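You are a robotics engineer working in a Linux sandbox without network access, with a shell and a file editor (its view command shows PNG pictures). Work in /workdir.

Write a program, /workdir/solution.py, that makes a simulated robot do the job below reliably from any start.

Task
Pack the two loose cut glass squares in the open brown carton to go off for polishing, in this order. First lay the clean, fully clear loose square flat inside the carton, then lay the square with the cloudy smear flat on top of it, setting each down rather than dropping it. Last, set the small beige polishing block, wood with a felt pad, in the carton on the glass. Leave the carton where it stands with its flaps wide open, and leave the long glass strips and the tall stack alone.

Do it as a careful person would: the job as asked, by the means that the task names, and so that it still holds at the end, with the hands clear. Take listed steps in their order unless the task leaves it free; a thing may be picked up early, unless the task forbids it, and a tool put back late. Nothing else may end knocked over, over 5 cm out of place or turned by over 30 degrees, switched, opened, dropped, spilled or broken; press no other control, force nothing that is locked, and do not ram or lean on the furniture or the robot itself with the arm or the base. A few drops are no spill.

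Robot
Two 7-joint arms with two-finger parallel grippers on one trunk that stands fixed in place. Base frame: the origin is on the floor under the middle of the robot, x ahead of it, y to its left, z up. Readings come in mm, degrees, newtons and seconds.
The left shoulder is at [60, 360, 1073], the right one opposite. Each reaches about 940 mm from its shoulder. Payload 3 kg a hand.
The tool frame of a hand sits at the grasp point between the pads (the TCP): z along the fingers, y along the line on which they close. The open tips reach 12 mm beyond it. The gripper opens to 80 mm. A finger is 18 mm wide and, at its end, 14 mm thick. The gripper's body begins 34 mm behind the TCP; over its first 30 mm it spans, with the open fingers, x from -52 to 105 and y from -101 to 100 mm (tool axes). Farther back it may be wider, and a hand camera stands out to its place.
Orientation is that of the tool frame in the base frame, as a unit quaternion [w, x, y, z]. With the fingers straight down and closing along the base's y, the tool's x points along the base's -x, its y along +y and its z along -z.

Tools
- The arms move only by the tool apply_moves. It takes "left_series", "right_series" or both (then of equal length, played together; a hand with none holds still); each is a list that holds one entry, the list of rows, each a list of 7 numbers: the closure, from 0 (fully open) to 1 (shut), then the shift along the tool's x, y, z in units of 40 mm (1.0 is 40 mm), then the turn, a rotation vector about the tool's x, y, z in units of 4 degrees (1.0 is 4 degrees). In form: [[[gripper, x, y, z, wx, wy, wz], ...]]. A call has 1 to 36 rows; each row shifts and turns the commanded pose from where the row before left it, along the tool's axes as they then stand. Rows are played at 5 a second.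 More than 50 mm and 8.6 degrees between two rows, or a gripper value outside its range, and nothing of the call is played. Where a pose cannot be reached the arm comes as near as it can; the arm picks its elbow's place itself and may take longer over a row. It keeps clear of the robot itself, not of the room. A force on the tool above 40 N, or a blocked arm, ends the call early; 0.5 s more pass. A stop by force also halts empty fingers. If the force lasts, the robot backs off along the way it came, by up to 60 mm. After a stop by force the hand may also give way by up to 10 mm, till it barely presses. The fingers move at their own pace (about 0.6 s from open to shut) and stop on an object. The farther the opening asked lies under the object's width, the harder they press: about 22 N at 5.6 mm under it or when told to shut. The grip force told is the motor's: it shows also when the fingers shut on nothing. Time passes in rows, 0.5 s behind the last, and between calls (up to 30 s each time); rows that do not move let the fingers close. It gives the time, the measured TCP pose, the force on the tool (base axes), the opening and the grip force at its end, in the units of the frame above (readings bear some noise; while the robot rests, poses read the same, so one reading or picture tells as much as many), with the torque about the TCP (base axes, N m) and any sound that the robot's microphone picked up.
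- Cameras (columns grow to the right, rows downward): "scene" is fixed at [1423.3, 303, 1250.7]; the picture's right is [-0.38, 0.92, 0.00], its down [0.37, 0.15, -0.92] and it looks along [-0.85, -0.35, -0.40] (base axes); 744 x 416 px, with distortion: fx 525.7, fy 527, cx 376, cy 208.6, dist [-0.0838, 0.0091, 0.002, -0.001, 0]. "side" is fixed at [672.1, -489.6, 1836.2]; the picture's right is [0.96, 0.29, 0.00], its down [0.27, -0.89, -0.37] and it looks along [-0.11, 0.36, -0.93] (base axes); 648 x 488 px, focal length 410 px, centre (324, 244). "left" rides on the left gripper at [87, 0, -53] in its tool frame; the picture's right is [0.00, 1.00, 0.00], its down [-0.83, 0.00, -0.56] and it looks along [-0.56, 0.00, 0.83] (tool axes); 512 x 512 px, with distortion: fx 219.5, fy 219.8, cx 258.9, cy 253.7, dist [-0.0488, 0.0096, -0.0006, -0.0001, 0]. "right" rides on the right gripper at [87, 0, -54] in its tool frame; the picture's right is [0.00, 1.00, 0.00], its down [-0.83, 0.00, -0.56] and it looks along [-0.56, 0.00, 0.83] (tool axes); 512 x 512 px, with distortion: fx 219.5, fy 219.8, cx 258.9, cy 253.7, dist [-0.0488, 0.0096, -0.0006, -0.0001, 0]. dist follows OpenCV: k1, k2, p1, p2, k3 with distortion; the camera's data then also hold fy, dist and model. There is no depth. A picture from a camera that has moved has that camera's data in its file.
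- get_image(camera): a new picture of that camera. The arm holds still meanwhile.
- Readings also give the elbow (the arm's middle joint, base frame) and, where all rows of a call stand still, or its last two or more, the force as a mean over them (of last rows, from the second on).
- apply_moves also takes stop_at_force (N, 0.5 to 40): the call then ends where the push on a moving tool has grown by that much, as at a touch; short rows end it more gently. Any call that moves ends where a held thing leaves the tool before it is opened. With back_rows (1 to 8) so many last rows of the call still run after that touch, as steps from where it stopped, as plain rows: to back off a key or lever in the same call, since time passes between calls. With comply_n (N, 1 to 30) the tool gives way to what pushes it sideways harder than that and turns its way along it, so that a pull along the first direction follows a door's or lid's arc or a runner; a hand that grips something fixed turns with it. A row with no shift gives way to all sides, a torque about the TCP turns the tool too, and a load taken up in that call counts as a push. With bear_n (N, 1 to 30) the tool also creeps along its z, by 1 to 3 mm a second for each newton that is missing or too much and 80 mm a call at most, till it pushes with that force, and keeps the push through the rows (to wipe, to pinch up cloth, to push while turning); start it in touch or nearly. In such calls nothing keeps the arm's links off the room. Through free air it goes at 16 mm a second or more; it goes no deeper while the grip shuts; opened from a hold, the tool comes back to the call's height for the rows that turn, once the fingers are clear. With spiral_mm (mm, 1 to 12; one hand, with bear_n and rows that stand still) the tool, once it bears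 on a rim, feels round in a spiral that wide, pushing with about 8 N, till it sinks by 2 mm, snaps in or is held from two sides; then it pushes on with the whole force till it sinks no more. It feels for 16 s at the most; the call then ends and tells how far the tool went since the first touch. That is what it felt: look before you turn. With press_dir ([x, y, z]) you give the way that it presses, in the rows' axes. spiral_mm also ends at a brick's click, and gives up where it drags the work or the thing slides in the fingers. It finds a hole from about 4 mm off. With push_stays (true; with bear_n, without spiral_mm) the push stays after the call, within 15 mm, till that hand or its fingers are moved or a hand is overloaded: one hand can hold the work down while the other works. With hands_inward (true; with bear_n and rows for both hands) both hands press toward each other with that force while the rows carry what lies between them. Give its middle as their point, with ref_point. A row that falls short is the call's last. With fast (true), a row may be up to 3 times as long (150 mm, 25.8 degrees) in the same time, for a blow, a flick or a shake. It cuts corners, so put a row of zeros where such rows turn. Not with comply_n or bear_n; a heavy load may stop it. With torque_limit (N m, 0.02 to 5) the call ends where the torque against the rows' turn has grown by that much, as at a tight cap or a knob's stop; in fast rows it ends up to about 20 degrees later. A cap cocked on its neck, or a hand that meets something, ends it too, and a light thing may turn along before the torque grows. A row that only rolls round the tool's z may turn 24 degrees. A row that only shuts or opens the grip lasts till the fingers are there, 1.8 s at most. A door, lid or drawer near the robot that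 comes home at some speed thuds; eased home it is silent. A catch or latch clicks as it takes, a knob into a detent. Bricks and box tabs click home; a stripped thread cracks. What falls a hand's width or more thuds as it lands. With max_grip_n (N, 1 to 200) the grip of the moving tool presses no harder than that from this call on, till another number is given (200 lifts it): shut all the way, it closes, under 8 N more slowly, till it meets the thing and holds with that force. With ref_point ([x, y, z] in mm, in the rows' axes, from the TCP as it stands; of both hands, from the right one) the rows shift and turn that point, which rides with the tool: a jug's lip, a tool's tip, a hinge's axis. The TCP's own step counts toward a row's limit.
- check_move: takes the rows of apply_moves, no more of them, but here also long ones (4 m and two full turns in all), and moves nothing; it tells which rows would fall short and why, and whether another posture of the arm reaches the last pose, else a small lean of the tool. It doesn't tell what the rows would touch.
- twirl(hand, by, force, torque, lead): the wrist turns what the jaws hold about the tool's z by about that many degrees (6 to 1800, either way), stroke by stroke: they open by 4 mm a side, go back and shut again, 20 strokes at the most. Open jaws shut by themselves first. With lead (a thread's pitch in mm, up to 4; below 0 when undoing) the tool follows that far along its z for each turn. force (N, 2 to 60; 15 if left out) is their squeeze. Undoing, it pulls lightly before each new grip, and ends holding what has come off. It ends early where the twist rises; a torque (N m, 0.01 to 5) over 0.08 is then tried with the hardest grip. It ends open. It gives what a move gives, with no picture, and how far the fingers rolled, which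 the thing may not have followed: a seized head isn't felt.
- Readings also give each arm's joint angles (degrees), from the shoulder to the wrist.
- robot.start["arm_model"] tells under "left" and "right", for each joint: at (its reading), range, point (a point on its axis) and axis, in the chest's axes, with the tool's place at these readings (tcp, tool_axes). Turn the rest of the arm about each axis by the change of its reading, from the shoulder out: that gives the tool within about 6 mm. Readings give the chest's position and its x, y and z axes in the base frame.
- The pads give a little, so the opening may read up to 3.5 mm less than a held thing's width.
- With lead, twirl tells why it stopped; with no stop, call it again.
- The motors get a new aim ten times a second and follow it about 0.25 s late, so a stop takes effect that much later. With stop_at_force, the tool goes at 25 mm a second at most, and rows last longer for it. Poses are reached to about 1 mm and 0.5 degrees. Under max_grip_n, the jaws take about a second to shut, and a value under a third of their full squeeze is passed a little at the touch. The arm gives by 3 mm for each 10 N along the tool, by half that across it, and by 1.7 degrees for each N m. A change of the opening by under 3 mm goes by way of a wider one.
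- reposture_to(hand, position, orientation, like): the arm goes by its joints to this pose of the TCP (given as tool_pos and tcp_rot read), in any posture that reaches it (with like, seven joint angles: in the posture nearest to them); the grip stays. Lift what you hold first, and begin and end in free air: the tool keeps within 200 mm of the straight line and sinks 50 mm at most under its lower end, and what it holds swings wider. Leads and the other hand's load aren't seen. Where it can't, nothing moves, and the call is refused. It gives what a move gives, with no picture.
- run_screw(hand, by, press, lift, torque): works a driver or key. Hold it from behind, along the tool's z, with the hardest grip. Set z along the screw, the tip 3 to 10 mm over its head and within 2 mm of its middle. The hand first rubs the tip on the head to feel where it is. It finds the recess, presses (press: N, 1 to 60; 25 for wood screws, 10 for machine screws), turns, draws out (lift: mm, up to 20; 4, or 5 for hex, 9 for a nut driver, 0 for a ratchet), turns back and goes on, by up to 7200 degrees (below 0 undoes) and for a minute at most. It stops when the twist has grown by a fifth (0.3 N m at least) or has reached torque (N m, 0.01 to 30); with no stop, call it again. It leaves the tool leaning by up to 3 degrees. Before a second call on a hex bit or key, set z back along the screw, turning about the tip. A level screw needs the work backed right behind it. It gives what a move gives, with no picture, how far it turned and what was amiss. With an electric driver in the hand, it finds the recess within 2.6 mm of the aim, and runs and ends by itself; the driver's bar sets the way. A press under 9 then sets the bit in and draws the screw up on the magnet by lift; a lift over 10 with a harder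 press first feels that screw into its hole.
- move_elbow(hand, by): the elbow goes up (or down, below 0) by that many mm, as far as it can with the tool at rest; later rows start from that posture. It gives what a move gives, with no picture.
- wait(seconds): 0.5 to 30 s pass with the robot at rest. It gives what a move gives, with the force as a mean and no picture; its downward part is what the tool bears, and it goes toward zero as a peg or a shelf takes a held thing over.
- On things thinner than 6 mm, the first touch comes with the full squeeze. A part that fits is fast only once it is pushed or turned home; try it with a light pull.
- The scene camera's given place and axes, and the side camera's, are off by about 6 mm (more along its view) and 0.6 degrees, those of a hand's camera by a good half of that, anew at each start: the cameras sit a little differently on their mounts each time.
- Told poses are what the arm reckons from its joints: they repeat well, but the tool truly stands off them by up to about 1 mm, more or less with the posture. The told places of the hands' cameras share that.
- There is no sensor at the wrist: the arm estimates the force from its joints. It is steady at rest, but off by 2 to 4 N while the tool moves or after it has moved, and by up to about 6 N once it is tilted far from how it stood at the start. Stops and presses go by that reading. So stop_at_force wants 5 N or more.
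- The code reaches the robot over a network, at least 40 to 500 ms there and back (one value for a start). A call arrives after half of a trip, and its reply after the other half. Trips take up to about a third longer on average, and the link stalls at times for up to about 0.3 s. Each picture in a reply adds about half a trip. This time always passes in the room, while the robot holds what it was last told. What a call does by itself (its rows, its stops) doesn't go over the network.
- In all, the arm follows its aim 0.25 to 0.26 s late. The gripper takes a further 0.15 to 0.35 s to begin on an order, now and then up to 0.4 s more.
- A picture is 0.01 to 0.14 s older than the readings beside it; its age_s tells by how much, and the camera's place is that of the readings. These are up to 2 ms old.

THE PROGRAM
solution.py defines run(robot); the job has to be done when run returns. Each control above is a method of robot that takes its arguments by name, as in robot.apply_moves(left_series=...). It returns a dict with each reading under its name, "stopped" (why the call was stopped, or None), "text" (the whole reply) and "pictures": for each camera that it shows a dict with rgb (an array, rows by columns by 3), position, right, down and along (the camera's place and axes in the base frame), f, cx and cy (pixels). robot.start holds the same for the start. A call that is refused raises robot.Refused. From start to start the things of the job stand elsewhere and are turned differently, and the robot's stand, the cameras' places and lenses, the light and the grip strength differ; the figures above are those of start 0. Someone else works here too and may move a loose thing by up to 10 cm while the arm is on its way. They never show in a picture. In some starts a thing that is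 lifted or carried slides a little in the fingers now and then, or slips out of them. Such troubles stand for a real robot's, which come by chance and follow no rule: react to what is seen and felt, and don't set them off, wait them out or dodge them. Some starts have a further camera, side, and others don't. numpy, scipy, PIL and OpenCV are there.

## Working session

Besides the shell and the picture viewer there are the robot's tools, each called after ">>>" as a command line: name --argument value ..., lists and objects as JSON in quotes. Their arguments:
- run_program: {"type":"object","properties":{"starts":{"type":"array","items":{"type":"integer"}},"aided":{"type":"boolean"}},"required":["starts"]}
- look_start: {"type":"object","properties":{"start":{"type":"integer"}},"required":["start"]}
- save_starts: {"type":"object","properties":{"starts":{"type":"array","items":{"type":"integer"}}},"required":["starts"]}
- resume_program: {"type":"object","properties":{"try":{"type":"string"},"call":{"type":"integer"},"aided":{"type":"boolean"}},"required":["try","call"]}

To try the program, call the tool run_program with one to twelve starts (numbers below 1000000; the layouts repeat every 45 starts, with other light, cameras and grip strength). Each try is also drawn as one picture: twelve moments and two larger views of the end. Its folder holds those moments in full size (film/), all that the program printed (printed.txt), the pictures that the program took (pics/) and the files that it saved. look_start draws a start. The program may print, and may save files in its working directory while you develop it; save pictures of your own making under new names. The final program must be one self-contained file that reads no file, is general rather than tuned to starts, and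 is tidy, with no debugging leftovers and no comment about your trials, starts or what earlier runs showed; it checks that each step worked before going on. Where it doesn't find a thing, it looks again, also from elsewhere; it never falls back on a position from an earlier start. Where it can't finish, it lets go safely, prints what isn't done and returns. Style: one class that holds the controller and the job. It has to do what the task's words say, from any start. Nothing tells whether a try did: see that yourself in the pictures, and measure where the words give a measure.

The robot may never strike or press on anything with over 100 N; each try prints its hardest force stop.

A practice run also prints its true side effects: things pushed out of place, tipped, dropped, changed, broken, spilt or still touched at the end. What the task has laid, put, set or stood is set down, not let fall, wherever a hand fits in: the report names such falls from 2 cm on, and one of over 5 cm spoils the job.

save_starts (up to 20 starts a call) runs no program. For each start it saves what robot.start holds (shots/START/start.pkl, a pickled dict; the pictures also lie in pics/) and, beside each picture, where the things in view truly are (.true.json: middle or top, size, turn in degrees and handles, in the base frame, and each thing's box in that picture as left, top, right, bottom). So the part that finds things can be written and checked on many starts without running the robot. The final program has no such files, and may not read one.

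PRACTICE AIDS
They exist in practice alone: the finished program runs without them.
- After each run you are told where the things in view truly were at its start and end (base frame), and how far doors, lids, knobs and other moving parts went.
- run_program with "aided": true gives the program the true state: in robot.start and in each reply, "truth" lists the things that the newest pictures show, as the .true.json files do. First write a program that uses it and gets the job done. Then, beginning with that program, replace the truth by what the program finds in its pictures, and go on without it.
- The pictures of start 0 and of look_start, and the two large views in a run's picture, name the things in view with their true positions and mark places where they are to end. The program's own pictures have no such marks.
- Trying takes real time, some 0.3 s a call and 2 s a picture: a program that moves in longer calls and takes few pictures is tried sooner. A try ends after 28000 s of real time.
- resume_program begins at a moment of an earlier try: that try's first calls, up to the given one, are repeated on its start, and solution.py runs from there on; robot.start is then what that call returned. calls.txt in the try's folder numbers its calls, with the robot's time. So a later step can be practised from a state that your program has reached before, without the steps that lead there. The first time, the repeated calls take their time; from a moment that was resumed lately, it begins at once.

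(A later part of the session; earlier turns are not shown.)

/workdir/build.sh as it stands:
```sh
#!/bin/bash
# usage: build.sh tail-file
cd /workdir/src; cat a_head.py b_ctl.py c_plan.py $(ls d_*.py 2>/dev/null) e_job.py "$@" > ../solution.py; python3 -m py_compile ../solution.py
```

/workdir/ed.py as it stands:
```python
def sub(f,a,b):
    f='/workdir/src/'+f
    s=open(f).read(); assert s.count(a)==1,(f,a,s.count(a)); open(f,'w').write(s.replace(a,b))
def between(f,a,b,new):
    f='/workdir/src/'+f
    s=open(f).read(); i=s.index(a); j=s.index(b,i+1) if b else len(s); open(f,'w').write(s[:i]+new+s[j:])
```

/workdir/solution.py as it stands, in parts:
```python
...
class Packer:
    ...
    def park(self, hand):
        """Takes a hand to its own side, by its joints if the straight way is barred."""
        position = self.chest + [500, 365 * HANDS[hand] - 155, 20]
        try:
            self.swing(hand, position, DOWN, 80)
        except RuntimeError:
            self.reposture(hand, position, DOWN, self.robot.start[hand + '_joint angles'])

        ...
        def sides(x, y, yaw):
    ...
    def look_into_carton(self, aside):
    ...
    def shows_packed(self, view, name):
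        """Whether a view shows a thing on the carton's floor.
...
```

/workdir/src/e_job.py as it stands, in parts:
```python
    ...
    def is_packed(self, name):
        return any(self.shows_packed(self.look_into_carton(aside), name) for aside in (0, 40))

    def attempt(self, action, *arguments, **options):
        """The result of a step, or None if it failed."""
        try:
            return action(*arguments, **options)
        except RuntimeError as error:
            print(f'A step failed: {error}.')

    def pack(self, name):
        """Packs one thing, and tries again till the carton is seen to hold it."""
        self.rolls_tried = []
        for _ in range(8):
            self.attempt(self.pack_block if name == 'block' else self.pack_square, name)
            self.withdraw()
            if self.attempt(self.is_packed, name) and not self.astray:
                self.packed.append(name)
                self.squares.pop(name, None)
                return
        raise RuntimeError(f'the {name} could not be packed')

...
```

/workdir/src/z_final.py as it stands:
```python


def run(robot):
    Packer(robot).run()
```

>>> resume_program --try "066_start194" --call 213 --aided true

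```text
start 194: the program ran to its end; ended at 574 s after 1 calls; force stops 4, the hardest at 44 N; side effects: wiper pad was dropped, not set down; felt polishing block was let fall 15 cm into its place; picture: runs/068_start194/film.png
truly, at the start (base frame, mm): single glass square middle [730.0, -138.0, 802.0], turned -86.0 degrees; small carton top [966.0, 296.0, 804.0], turned -18.0 degrees; smeared glass square middle [675.0, -409.0, 802.0], turned -149.0 degrees; felt polishing block middle [885.0, 452.0, 815.0], turned 59.0 degrees; first square of the single glass strip middle [553.0, 53.0, 802.0], turned -91.0 degrees; second square of the single glass strip middle [661.0, 51.0, 802.0], turned -91.0 degrees; third square of the single glass strip middle [770.0, 49.0, 802.0], turned -91.0 degrees; carton front flap middle [937.0, 204.0, 886.0], turned to 150.0 degrees (shut 0.0, open 150.0); first square of the left glass strip middle [806.0, -288.0, 802.0], turned -90.0 degrees; first square of the middle glass strip middle [806.0, -398.0, 802.0], turned -90.0 degrees; fourth square of the single glass strip middle [879.0, 48.0, 802.0], turned -91.0 degrees; small carton middle [966.0, 296.0, 835.0], turned -18.0 degrees
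truly, at the end (base frame, mm): single glass square middle [982.0, 278.0, 806.0], turned -105.0 degrees; small carton top [969.0, 290.0, 804.0], turned -15.0 degrees; smeared glass square middle [983.0, 278.0, 811.0], turned 165.0 degrees; felt polishing block middle [951.0, 277.0, 829.0], turned -30.0 degrees; carton front flap middle [945.0, 196.0, 886.0], turned to 149.3 degrees (shut 0.0, open 150.0); carton back flap middle [993.0, 383.0, 886.0], turned to 150.0 degrees (shut 0.0, open 150.0); small carton middle [969.0, 290.0, 835.0], turned -15.0 degrees; second square of the single glass strip middle [662.0, 50.0, 802.0], turned -91.0 degrees; third square of the single glass strip middle [771.0, 49.0, 802.0], turned -91.0 degrees; first square of the single glass strip middle [553.0, 52.0, 802.0], turned -91.0 degrees; fourth square of the single glass strip middle [880.0, 47.0, 802.0], turned -91.0 degrees; first square of the right glass strip middle [807.0, -508.0, 802.0], turned -90.0 degrees; fifth square of the single glass strip middle [989.0, 46.0, 802.0], turned -91.0 degrees; first square of the middle glass strip middle [806.0, -398.0, 802.0], turned -90.0 degrees; stacked glass square middle [924.0, 714.0, 953.0], turned -89.0 degrees; top square of the stack middle [925.0, 715.0, 973.0], turned -89.0 degrees
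truly, parts that move: carton front flap turns from 0 (shut) to 150 (open) degrees: 150 at the start, 149.3 to 150 on the way, 149.3 at the end; carton back flap turns from 0 (shut) to 150 (open) degrees: 150 at the start, 150 to 150 on the way, 150 at the end
['left_tool_pos: [714.3, 318.9, 998.8]', 'left_contact_force: [0.5, 1.2, 1.2]', 'left_opening: 0.0', 'left_gripper_force: 18.4']
block [951.0, 277.0, 829.0] 0 [814.0, 844.0] in tool frame [228.5 184.4 -20.6] tool z [-0.02, 0.99, -0.15]
```

```bash
cd /workdir && rm -rf src_old7 && cp -r src src_old7 && python3 - <<'EOF'
from ed import sub
sub('e_job.py', '''        return any(self.shows_packed(self.look_into_carton(aside), name) for aside in (0, 40))
''', '''        """Whether the carton shows a thing from one of two sides. After a look that fails, the arm is parked first."""
        for aside in (0, 40):
            view = self.attempt(self.look_into_carton, aside)
            if view is None:
                self.park('left')
            elif self.shows_packed(view, name):
                return True
        return False
''')
sub('e_job.py', '''        self.rolls_tried = []
        for _ in range(8):
''', '''        self.rolls_tried = []
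        for _ in range(14):
''')
EOF
./build.sh z_final.py && python3 -c "import solution" && diff sol_v063.py solution.py; cp solution.py sol_v069.py
```

```text
1288c1288,1295
<         return any(self.shows_packed(self.look_into_carton(aside), name) for aside in (0, 40))
---
>         """Whether the carton shows a thing from one of two sides. After a look that fails, the arm is parked first."""
>         for aside in (0, 40):
>             view = self.attempt(self.look_into_carton, aside)
>             if view is None:
>                 self.park('left')
>             elif self.shows_packed(view, name):
>                 return True
>         return False
1300c1307
<         for _ in range(8):
---
>         for _ in range(14):
```

>>> run_program --starts '[173,212,213,214,215,216,217,218,219,220,221,222]'

```text
start 173: the program ran to its end; ended at 416 s after 141 calls; force stops 0; side effects: none; picture: runs/069_start173/film.png
truly, at the start (base frame, mm): single glass square middle [691.0, -90.0, 802.0], turned -12.0 degrees; small carton top [973.0, 361.0, 804.0], turned 32.0 degrees; smeared glass square middle [600.0, -270.0, 802.0], turned 2.0 degrees; felt polishing block middle [837.0, 557.0, 815.0], turned 36.0 degrees; first square of the left glass strip middle [806.0, -288.0, 802.0], turned -90.0 degrees; second square of the single glass strip middle [661.0, 51.0, 802.0], turned -91.0 degrees; first square of the single glass strip middle [553.0, 53.0, 802.0], turned -91.0 degrees; third square of the single glass strip middle [770.0, 49.0, 802.0], turned -91.0 degrees; first square of the middle glass strip middle [806.0, -398.0, 802.0], turned -90.0 degrees; second square of the left glass strip middle [915.0, -288.0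, 802.0], turned -90.0 degrees; carton back flap middle [922.0, 443.0, 886.0], turned to 150.0 degrees (shut 0.0, open 150.0); fourth square of the single glass strip middle [879.0, 48.0, 802.0], turned -91.0 degrees
truly, at the end (base frame, mm): single glass square middle [989.0, 369.0, 806.0], turned 30.0 degrees; small carton top [974.0, 364.0, 804.0], turned 30.0 degrees; smeared glass square middle [987.0, 370.0, 811.0], turned 29.0 degrees; felt polishing block middle [959.0, 357.0, 829.0], turned -34.0 degrees; first square of the single glass strip middle [553.0, 53.0, 802.0], turned -91.0 degrees; second square of the single glass strip middle [661.0, 51.0, 802.0], turned -91.0 degrees; first square of the right glass strip middle [807.0, -508.0, 802.0], turned -90.0 degrees; third square of the single glass strip middle [770.0, 49.0, 802.0], turned -91.0 degrees; first square of the middle glass strip middle [806.0, -398.0, 802.0], turned -90.0 degrees
truly, parts that move: carton back flap turns from 0 (shut) to 150 (open) degrees: 150 at the start, 150 to 150 on the way, 150 at the end; carton front flap turns from 0 (shut) to 150 (open) degrees: 150 at the start, 150 to 150 on the way, 150 at the end

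start 212: the program ran to its end; ended at 330 s after 129 calls; force stops 0; side effects: none; picture: runs/069_start212/film.png
truly, at the start (base frame, mm): single glass square middle [669.0, -166.0, 802.0], turned 136.0 degrees; small carton top [724.0, 372.0, 804.0], turned 86.0 degrees; smeared glass square middle [582.0, -383.0, 802.0], turned 76.0 degrees; felt polishing block middle [875.0, 388.0, 815.0], turned -127.0 degrees; carton back flap middle [628.0, 378.0, 886.0], turned to 150.0 degrees (shut 0.0, open 150.0); first square of the single glass strip middle [502.0, 3.0, 802.0], turned -91.0 degrees; second square of the single glass strip middle [611.0, 1.0, 802.0], turned -91.0 degrees; first square of the left glass strip middle [756.0, -338.0, 802.0], turned -90.0 degrees; third square of the single glass strip middle [720.0, -1.0, 802.0], turned -91.0 degrees; small carton middle [724.0, 372.0, 835.0], turned 86.0 degrees; carton front flap middle [820.0, 366.0, 886.0], turned to 150.0 degrees (shut 0.0, open 150.0); first square of the middle glass strip middle [756.0, -448.0, 802.0], turned -90.0 degrees
truly, at the end (base frame, mm): single glass square middle [725.0, 388.0, 806.0], turned -93.0 degrees; small carton top [725.0, 373.0, 804.0], turned 87.0 degrees; smeared glass square middle [726.0, 389.0, 811.0], turned 177.0 degrees; felt polishing block middle [731.0, 376.0, 829.0], turned 179.0 degrees; carton back flap middle [628.0, 378.0, 886.0], turned to 150.0 degrees (shut 0.0, open 150.0); first square of the single glass strip middle [502.0, 3.0, 802.0], turned -91.0 degrees; second square of the single glass strip middle [611.0, 1.0, 802.0], turned -91.0 degrees; small carton middle [725.0, 373.0, 835.0], turned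 87.0 degrees; first square of the right glass strip middle [757.0, -558.0, 802.0], turned -90.0 degrees; first square of the middle glass strip middle [756.0, -448.0, 802.0], turned -90.0 degrees; carton front flap middle [821.0, 367.0, 886.0], turned to 150.0 degrees (shut 0.0, open 150.0); third square of the single glass strip middle [720.0, -1.0, 802.0], turned -91.0 degrees; first square of the left glass strip middle [756.0, -338.0, 802.0], turned -90.0 degrees; first square of the short glass strip middle [774.0, -701.0, 802.0], turned -91.0 degrees
truly, parts that move: carton back flap turns from 0 (shut) to 150 (open) degrees: 150 at the start, 150 to 150 on the way, 150 at the end; carton front flap turns from 0 (shut) to 150 (open) degrees: 150 at the start, 150 to 150 on the way, 150 at the end

start 213: the program ran to its end; ended at 341 s after 129 calls; force stops 0; side effects: none; picture: runs/069_start213/film.png
truly, at the start (base frame, mm): single glass square middle [754.0, -185.0, 802.0], turned 121.0 degrees; small carton top [944.0, 169.0, 804.0], turned -80.0 degrees; smeared glass square middle [595.0, -409.0, 802.0], turned -116.0 degrees; felt polishing block middle [763.0, 182.0, 815.0], turned -78.0 degrees; carton front flap middle [849.0, 152.0, 886.0], turned to 150.0 degrees (shut 0.0, open 150.0); first square of the single glass strip middle [552.0, -47.0, 802.0], turned -91.0 degrees; second square of the single glass strip middle [661.0, -49.0, 802.0], turned -91.0 degrees; third square of the single glass strip middle [770.0, -51.0, 802.0], turned -91.0 degrees; small carton middle [944.0, 169.0, 835.0], turned -80.0 degrees; first square of the left glass strip middle [806.0, -388.0, 802.0], turned -90.0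 degrees; fourth square of the single glass strip middle [879.0, -52.0, 802.0], turned -91.0 degrees
truly, at the end (base frame, mm): single glass square middle [947.0, 151.0, 806.0], turned 101.0 degrees; small carton top [943.0, 166.0, 804.0], turned -79.0 degrees; smeared glass square middle [946.0, 151.0, 811.0], turned -169.0 degrees; felt polishing block middle [935.0, 175.0, 829.0], turned -16.0 degrees; first square of the single glass strip middle [552.0, -47.0, 802.0], turned -91.0 degrees; carton front flap middle [849.0, 148.0, 886.0], turned to 150.0 degrees (shut 0.0, open 150.0); second square of the single glass strip middle [661.0, -49.0, 802.0], turned -91.0 degrees; first square of the middle glass strip middle [806.0, -498.0, 802.0], turned -90.0 degrees; first square of the right glass strip middle [807.0, -608.0, 802.0], turned -90.0 degrees; first square of the left glass strip middle [806.0, -388.0, 802.0], turned -90.0 degrees
truly, parts that move: carton front flap turns from 0 (shut) to 150 (open) degrees: 150 at the start, 150 to 150 on the way, 150 at the end; carton back flap turns from 0 (shut) to 150 (open) degrees: 150 at the start, 150 to 150 on the way, 150 at the end

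start 214: the program ran to its end; ended at 338 s after 129 calls; force stops 0; side effects: none; picture: runs/069_start214/film.png
truly, at the start (base frame, mm): single glass square middle [698.0, -204.0, 802.0], turned -162.0 degrees; small carton top [855.0, 216.0, 804.0], turned 15.0 degrees; smeared glass square middle [717.0, -367.0, 802.0], turned 161.0 degrees; felt polishing block middle [870.0, 493.0, 815.0], turned -82.0 degrees; first square of the single glass strip middle [602.0, 3.0, 802.0], turned -91.0 degrees; second square of the single glass strip middle [711.0, 1.0, 802.0], turned -91.0 degrees; carton back flap middle [831.0, 309.0, 886.0], turned to 150.0 degrees (shut 0.0, open 150.0); third square of the single glass strip middle [820.0, -1.0, 802.0], turned -91.0 degrees; first square of the left glass strip middle [856.0, -338.0, 802.0], turned -90.0 degrees
truly, at the end (base frame, mm): single glass square middle [872.0, 217.0, 806.0], turned -165.0 degrees; small carton top [856.0, 216.0, 804.0], turned 15.0 degrees; smeared glass square middle [872.0, 220.0, 811.0], turned -165.0 degrees; felt polishing block middle [855.0, 215.0, 829.0], turned 105.0 degrees; first square of the single glass strip middle [602.0, 3.0, 802.0], turned -91.0 degrees; carton back flap middle [832.0, 309.0, 886.0], turned to 150.0 degrees (shut 0.0, open 150.0); second square of the single glass strip middle [711.0, 1.0, 802.0], turned -91.0 degrees; carton front flap middle [881.0, 123.0, 886.0], turned to 150.0 degrees (shut 0.0, open 150.0); small carton middle [856.0, 216.0, 835.0], turned 15.0 degrees
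truly, parts that move: carton back flap turns from 0 (shut) to 150 (open) degrees: 150 at the start, 150 to 150 on the way, 150 at the end; carton front flap turns from 0 (shut) to 150 (open) degrees: 150 at the start, 150 to 150 on the way, 150 at the end

start 215: the program ran to its end; ended at 286 s after 119 calls; force stops 0; side effects: none; picture: runs/069_start215/film.png
truly, at the start (base frame, mm): single glass square middle [559.0, -258.0, 802.0], turned -165.0 degrees; small carton top [908.0, 218.0, 804.0], turned 43.0 degrees; smeared glass square middle [640.0, -444.0, 802.0], turned -28.0 degrees; felt polishing block middle [716.0, 388.0, 815.0], turned 15.0 degrees; first square of the single glass strip middle [552.0, 3.0, 802.0], turned -91.0 degrees; first square of the left glass strip middle [806.0, -338.0, 802.0], turned -90.0 degrees; second square of the single glass strip middle [661.0, 1.0, 802.0], turned -91.0 degrees; first square of the middle glass strip middle [806.0, -448.0, 802.0], turned -90.0 degrees; carton back flap middle [843.0, 289.0, 886.0], turned to 150.0 degrees (shut 0.0, open 150.0); third square of the single glass strip middle [770.0, -1.0, 802.0], turned -91.0 degrees; first square of the right glass strip middle [807.0, -558.0, 802.0], turned -90.0 degrees; second square of the left glass strip middle [915.0, -338.0, 802.0], turned -90.0 degrees; second square of the middle glass strip middle [915.0, -447.0, 802.0], turned -90.0 degrees
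truly, at the end (base frame, mm): single glass square middle [920.0, 229.0, 806.0], turned -137.0 degrees; small carton top [909.0, 218.0, 804.0], turned 43.0 degrees; smeared glass square middle [920.0, 230.0, 811.0], turned 43.0 degrees; felt polishing block middle [896.0, 212.0, 829.0], turned 158.0 degrees; first square of the single glass strip middle [552.0, 3.0, 802.0], turned -91.0 degrees; second square of the single glass strip middle [661.0, 1.0, 802.0], turned -91.0 degrees; carton back flap middle [843.0, 289.0, 886.0], turned to 150.0 degrees (shut 0.0, open 150.0); first square of the right glass strip middle [807.0, -558.0, 802.0], turned -90.0 degrees; first square of the middle glass strip middle [806.0, -448.0, 802.0], turned -90.0 degrees; third square of the single glass strip middle [770.0, -1.0, 802.0], turned -91.0 degrees
truly, parts that move: carton back flap turns from 0 (shut) to 150 (open) degrees: 150 at the start, 150 to 150 on the way, 150 at the end; carton front flap turns from 0 (shut) to 150 (open) degrees: 150 at the start, 150 to 150 on the way, 150 at the end

start 216: the program ran to its end; ended at 320 s after 127 calls; force stops 0; side effects: none; picture: runs/069_start216/film.png
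truly, at the start (base frame, mm): single glass square middle [571.0, -110.0, 802.0], turned 78.0 degrees; small carton top [878.0, 441.0, 804.0], turned -97.0 degrees; smeared glass square middle [623.0, -307.0, 802.0], turned -177.0 degrees; felt polishing block middle [704.0, 493.0, 815.0], turned -28.0 degrees; first square of the single glass strip middle [503.0, 53.0, 802.0], turned -91.0 degrees; second square of the single glass strip middle [611.0, 51.0, 802.0], turned -91.0 degrees; third square of the single glass strip middle [720.0, 49.0, 802.0], turned -91.0 degrees; carton front flap middle [783.0, 453.0, 886.0], turned to 150.0 degrees (shut 0.0, open 150.0); first square of the left glass strip middle [756.0, -288.0, 802.0], turned -90.0 degrees; fourth square of the single glass strip middle [829.0, 48.0, 802.0], turned -91.0 degrees
truly, at the end (base frame, mm): single glass square middle [880.0, 457.0, 806.0], turned 173.0 degrees; small carton top [878.0, 442.0, 804.0], turned -97.0 degrees; smeared glass square middle [878.0, 457.0, 811.0], turned -97.0 degrees; felt polishing block middle [877.0, 452.0, 829.0], turned -162.0 degrees; first square of the single glass strip middle [503.0, 53.0, 802.0], turned -91.0 degrees; second square of the single glass strip middle [611.0, 51.0, 802.0], turned -91.0 degrees; first square of the right glass strip middle [757.0, -508.0, 802.0], turned -90.0 degrees; third square of the single glass strip middle [720.0, 49.0, 802.0], turned -91.0 degrees; first square of the middle glass strip middle [756.0, -398.0, 802.0], turned -90.0 degrees; first square of the short glass strip middle [774.0, -651.0, 802.0], turned -91.0 degrees; carton front flap middle [783.0, 454.0, 886.0], turned to 150.0 degrees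 (shut 0.0, open 150.0)
truly, parts that move: carton front flap turns from 0 (shut) to 150 (open) degrees: 150 at the start, 150 to 150 on the way, 150 at the end; carton back flap turns from 0 (shut) to 150 (open) degrees: 150 at the start, 150 to 150 on the way, 150 at the end

start 217: the program ran to its end; ended at 321 s after 136 calls; force stops 0; side effects: none; picture: runs/069_start217/film.png
truly, at the start (base frame, mm): single glass square middle [645.0, -154.0, 802.0], turned 143.0 degrees; small carton top [747.0, 308.0, 804.0], turned 82.0 degrees; smeared glass square middle [611.0, -573.0, 802.0], turned 52.0 degrees; felt polishing block middle [771.0, 540.0, 815.0], turned 158.0 degrees; carton back flap middle [652.0, 322.0, 886.0], turned to 150.0 degrees (shut 0.0, open 150.0); first square of the left glass strip middle [806.0, -338.0, 802.0], turned -90.0 degrees; first square of the single glass strip middle [552.0, 3.0, 802.0], turned -91.0 degrees; second square of the single glass strip middle [661.0, 1.0, 802.0], turned -91.0 degrees; small carton middle [747.0, 308.0, 835.0], turned 82.0 degrees; first square of the middle glass strip middle [806.0, -448.0, 802.0], turned -90.0 degrees; carton front flap middle [842.0, 294.0, 886.0], turned to 150.0 degrees (shut 0.0, open 150.0); third square of the single glass strip middle [770.0, -1.0, 802.0], turned -91.0 degrees; second square of the left glass strip middle [915.0, -338.0, 802.0], turned -90.0 degrees
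truly, at the end (base frame, mm): single glass square middle [750.0, 325.0, 806.0], turned -98.0 degrees; small carton top [747.0, 310.0, 804.0], turned 82.0 degrees; smeared glass square middle [751.0, 324.0, 811.0], turned 172.0 degrees; felt polishing block middle [758.0, 311.0, 829.0], turned 171.0 degrees; carton back flap middle [652.0, 324.0, 886.0], turned to 150.0 degrees (shut 0.0, open 150.0); first square of the single glass strip middle [552.0, 3.0, 802.0], turned -91.0 degrees; small carton middle [747.0, 310.0, 835.0], turned 82.0 degrees; second square of the single glass strip middle [661.0, 1.0, 802.0], turned -91.0 degrees; carton front flap middle [843.0, 296.0, 886.0], turned to 150.0 degrees (shut 0.0, open 150.0); first square of the right glass strip middle [807.0, -558.0, 802.0], turned -90.0 degrees; first square of the middle glass strip middle [806.0, -448.0, 802.0], turned -90.0 degrees; third square of the single glass strip middle [770.0, -1.0, 802.0], turned -91.0 degrees
truly, parts that move: carton back flap turns from 0 (shut) to 150 (open) degrees: 150 at the start, 150 to 150 on the way, 150 at the end; carton front flap turns from 0 (shut) to 150 (open) degrees: 150 at the start, 150 to 150 on the way, 150 at the end

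start 218: the program ran to its end; ended at 292 s after 119 calls; force stops 0; side effects: none; picture: runs/069_start218/film.png
truly, at the start (base frame, mm): single glass square middle [691.0, -90.0, 802.0], turned -12.0 degrees; small carton top [973.0, 361.0, 804.0], turned 32.0 degrees; smeared glass square middle [600.0, -270.0, 802.0], turned 2.0 degrees; felt polishing block middle [837.0, 557.0, 815.0], turned 36.0 degrees; second square of the single glass strip middle [661.0, 51.0, 802.0], turned -91.0 degrees; first square of the left glass strip middle [806.0, -288.0, 802.0], turned -90.0 degrees; third square of the single glass strip middle [770.0, 49.0, 802.0], turned -91.0 degrees; first square of the single glass strip middle [553.0, 53.0, 802.0], turned -91.0 degrees; fourth square of the single glass strip middle [879.0, 48.0, 802.0], turned -91.0 degrees; second square of the left glass strip middle [915.0, -288.0, 802.0], turned -90.0 degrees; first square of the middle glass strip middle [806.0, -398.0, 802.0], turned -90.0 degrees; carton back flap middle [922.0, 443.0, 886.0], turned to 150.0 degrees (shut 0.0, open 150.0); second square of the middle glass strip middle [915.0, -397.0, 802.0], turned -90.0 degrees; fifth square of the single glass strip middle [988.0, 46.0, 802.0], turned -91.0 degrees
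truly, at the end (base frame, mm): single glass square middle [985.0, 369.0, 806.0], turned 30.0 degrees; small carton top [974.0, 361.0, 804.0], turned 31.0 degrees; smeared glass square middle [984.0, 369.0, 811.0], turned 30.0 degrees; felt polishing block middle [963.0, 355.0, 829.0], turned -22.0 degrees; first square of the single glass strip middle [553.0, 53.0, 802.0], turned -91.0 degrees; second square of the single glass strip middle [661.0, 51.0, 802.0], turned -91.0 degrees; first square of the right glass strip middle [807.0, -508.0, 802.0], turned -90.0 degrees; third square of the single glass strip middle [770.0, 49.0, 802.0], turned -91.0 degrees; first square of the middle glass strip middle [806.0, -398.0, 802.0], turned -90.0 degrees
truly, parts that move: carton back flap turns from 0 (shut) to 150 (open) degrees: 150 at the start, 150 to 150 on the way, 150 at the end; carton front flap turns from 0 (shut) to 150 (open) degrees: 150 at the start, 150 to 150 on the way, 150 at the end

start 219: the program ran to its end; ended at 304 s after 128 calls; force stops 0; side effects: none; picture: runs/069_start219/film.png
truly, at the start (base frame, mm): single glass square middle [633.0, -218.0, 802.0], turned 137.0 degrees; small carton top [925.0, 114.0, 804.0], turned 72.0 degrees; smeared glass square middle [619.0, -515.0, 802.0], turned 95.0 degrees; felt polishing block middle [614.0, 380.0, 815.0], turned 63.0 degrees; first square of the left glass strip middle [806.0, -388.0, 802.0], turned -90.0 degrees; first square of the single glass strip middle [552.0, -47.0, 802.0], turned -91.0 degrees; second square of the single glass strip middle [661.0, -49.0, 802.0], turned -91.0 degrees; carton back flap middle [833.0, 143.0, 886.0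], turned to 150.0 degrees (shut 0.0, open 150.0); first square of the middle glass strip middle [806.0, -498.0, 802.0], turned -90.0 degrees; third square of the single glass strip middle [770.0, -51.0, 802.0], turned -91.0 degrees; second square of the left glass strip middle [915.0, -388.0, 802.0], turned -90.0 degrees
truly, at the end (base frame, mm): single glass square middle [929.0, 129.0, 806.0], turned 162.0 degrees; small carton top [925.0, 115.0, 804.0], turned 72.0 degrees; smeared glass square middle [930.0, 128.0, 811.0], turned 162.0 degrees; felt polishing block middle [916.0, 121.0, 829.0], turned 162.0 degrees; first square of the single glass strip middle [552.0, -47.0, 802.0], turned -91.0 degrees; carton back flap middle [834.0, 144.0, 886.0], turned to 150.0 degrees (shut 0.0, open 150.0); second square of the single glass strip middle [661.0, -49.0, 802.0], turned -91.0 degrees; first square of the middle glass strip middle [806.0, -498.0, 802.0], turned -90.0 degrees; first square of the right glass strip middle [807.0, -608.0, 802.0], turned -90.0 degrees; first square of the left glass strip middle [806.0, -388.0, 802.0], turned -90.0 degrees
truly, parts that move: carton back flap turns from 0 (shut) to 150 (open) degrees: 150 at the start, 150 to 150 on the way, 150 at the end; carton front flap turns from 0 (shut) to 150 (open) degrees: 150 at the start, 150 to 150 on the way, 150 at the end

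start 220: the program ran to its end; ended at 314 s after 120 calls; force stops 0; side effects: none; picture: runs/069_start220/film.png
truly, at the start (base frame, mm): single glass square middle [569.0, -211.0, 802.0], turned -127.0 degrees; small carton top [603.0, 160.0, 804.0], turned -96.0 degrees; smeared glass square middle [631.0, -465.0, 802.0], turned -175.0 degrees; felt polishing block middle [791.0, 314.0, 815.0], turned 25.0 degrees; carton back flap middle [699.0, 150.0, 886.0], turned to 150.0 degrees (shut 0.0, open 150.0); carton front flap middle [507.0, 169.0, 886.0], turned to 150.0 degrees (shut 0.0, open 150.0); small carton middle [603.0, 160.0, 835.0], turned -96.0 degrees; first square of the left glass strip middle [756.0, -338.0, 802.0], turned -90.0 degrees; first square of the middle glass strip middle [756.0, -448.0, 802.0], turned -90.0 degrees; second square of the left glass strip middle [865.0, -338.0, 802.0], turned -90.0 degrees; first square of the right glass strip middle [757.0, -558.0, 802.0], turned -90.0 degrees; second square of the middle glass strip middle [865.0, -447.0, 802.0], turned -90.0 degrees; second square of the single glass strip middle [611.0, 1.0, 802.0], turned -91.0 degrees; third square of the single glass strip middle [720.0, -1.0, 802.0], turned -91.0 degrees; first square of the single glass strip middle [502.0, 3.0, 802.0], turned -91.0 degrees; second square of the right glass strip middle [866.0, -557.0, 802.0], turned -90.0 degrees
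truly, at the end (base frame, mm): single glass square middle [606.0, 176.0, 806.0], turned -6.0 degrees; small carton top [603.0, 161.0, 804.0], turned -96.0 degrees; smeared glass square middle [604.0, 177.0, 811.0], turned -96.0 degrees; felt polishing block middle [606.0, 163.0, 829.0], turned -7.0 degrees; carton front flap middle [507.0, 171.0, 886.0], turned to 150.0 degrees (shut 0.0, open 150.0); small carton middle [603.0, 161.0, 835.0], turned -96.0 degrees; carton back flap middle [699.0, 151.0, 886.0], turned to 150.0 degrees (shut 0.0, open 150.0); first square of the single glass strip middle [502.0, 3.0, 802.0], turned -91.0 degrees; second square of the single glass strip middle [611.0, 1.0, 802.0], turned -91.0 degrees; first square of the right glass strip middle [757.0, -558.0, 802.0], turned -90.0 degrees; first square of the middle glass strip middle [756.0, -448.0, 802.0], turned -90.0 degrees; third square of the single glass strip middle [720.0, -1.0, 802.0], turned -91.0 degrees; first square of the left glass strip middle [756.0, -338.0, 802.0], turned -90.0 degrees; first square of the short glass strip middle [774.0, -701.0, 802.0], turned -91.0 degrees
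truly, parts that move: carton back flap turns from 0 (shut) to 150 (open) degrees: 150 at the start, 150 to 150 on the way, 150 at the end; carton front flap turns from 0 (shut) to 150 (open) degrees: 150 at the start, 150 to 150 on the way, 150 at the end

start 221: the program ran to its end; ended at 306 s after 128 calls; force stops 0; side effects: none; picture: runs/069_start221/film.png
truly, at the start (base frame, mm): single glass square middle [725.0, -116.0, 802.0], turned -20.0 degrees; small carton top [611.0, 380.0, 804.0], turned 66.0 degrees; smeared glass square middle [606.0, -393.0, 802.0], turned -76.0 degrees; felt polishing block middle [825.0, 460.0, 815.0], turned 99.0 degrees; carton back flap middle [523.0, 420.0, 886.0], turned to 150.0 degrees (shut 0.0, open 150.0); carton front flap middle [699.0, 340.0, 886.0], turned to 150.0 degrees (shut 0.0, open 150.0); small carton middle [611.0, 380.0, 835.0], turned 66.0 degrees; first square of the single glass strip middle [552.0, 53.0, 802.0], turned -91.0 degrees; second square of the single glass strip middle [661.0, 51.0, 802.0], turned -91.0 degrees; third square of the single glass strip middle [770.0, 49.0, 802.0], turned -91.0 degrees; first square of the left glass strip middle [806.0, -288.0, 802.0], turned -90.0 degrees
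truly, at the end (base frame, mm): single glass square middle [619.0, 394.0, 806.0], turned 66.0 degrees; small carton top [611.0, 381.0, 804.0], turned 66.0 degrees; smeared glass square middle [620.0, 393.0, 811.0], turned -24.0 degrees; felt polishing block middle [624.0, 380.0, 829.0], turned 155.0 degrees; carton back flap middle [524.0, 420.0, 886.0], turned to 150.0 degrees (shut 0.0, open 150.0); carton front flap middle [699.0, 341.0, 886.0], turned to 150.0 degrees (shut 0.0, open 150.0); first square of the single glass strip middle [552.0, 53.0, 802.0], turned -91.0 degrees; small carton middle [611.0, 381.0, 835.0], turned 66.0 degrees; second square of the single glass strip middle [661.0, 51.0, 802.0], turned -91.0 degrees; first square of the right glass strip middle [807.0, -508.0, 802.0], turned -90.0 degrees; third square of the single glass strip middle [770.0, 49.0, 802.0], turned -91.0 degrees; first square of the middle glass strip middle [806.0, -398.0, 802.0], turned -90.0 degrees
truly, parts that move: carton back flap turns from 0 (shut) to 150 (open) degrees: 150 at the start, 150 to 150 on the way, 150 at the end; carton front flap turns from 0 (shut) to 150 (open) degrees: 150 at the start, 150 to 150 on the way, 150 at the end

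start 222: the program ran to its end; ended at 302 s after 121 calls; force stops 0; side effects: none; picture: runs/069_start222/film.png
truly, at the start (base frame, mm): single glass square middle [653.0, -354.0, 802.0], turned -110.0 degrees; small carton top [873.0, 139.0, 804.0], turned -158.0 degrees; smeared glass square middle [553.0, -559.0, 802.0], turned 1.0 degrees; felt polishing block middle [658.0, 322.0, 815.0], turned 175.0 degrees; first square of the single glass strip middle [552.0, -47.0, 802.0], turned -91.0 degrees; first square of the left glass strip middle [806.0, -388.0, 802.0], turned -90.0 degrees; first square of the middle glass strip middle [806.0, -498.0, 802.0], turned -90.0 degrees; second square of the single glass strip middle [661.0, -49.0, 802.0], turned -91.0 degrees; second square of the left glass strip middle [915.0, -388.0, 802.0], turned -90.0 degrees
truly, at the end (base frame, mm): single glass square middle [888.0, 144.0, 806.0], turned -68.0 degrees; small carton top [874.0, 139.0, 804.0], turned -158.0 degrees; smeared glass square middle [888.0, 143.0, 811.0], turned 22.0 degrees; felt polishing block middle [861.0, 134.0, 829.0], turned -41.0 degrees; first square of the single glass strip middle [552.0, -47.0, 802.0], turned -91.0 degrees; carton front flap middle [837.0, 228.0, 886.0], turned to 150.0 degrees (shut 0.0, open 150.0); second square of the single glass strip middle [661.0, -49.0, 802.0], turned -91.0 degrees; first square of the middle glass strip middle [806.0, -498.0, 802.0], turned -90.0 degrees; first square of the right glass strip middle [807.0, -608.0, 802.0], turned -90.0 degrees; first square of the left glass strip middle [806.0, -388.0, 802.0], turned -90.0 degrees
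truly, parts that move: carton back flap turns from 0 (shut) to 150 (open) degrees: 150 at the start, 150 to 150 on the way, 150 at the end; carton front flap turns from 0 (shut) to 150 (open) degrees: 150 at the start, 150 to 150 on the way, 150 at the end
```

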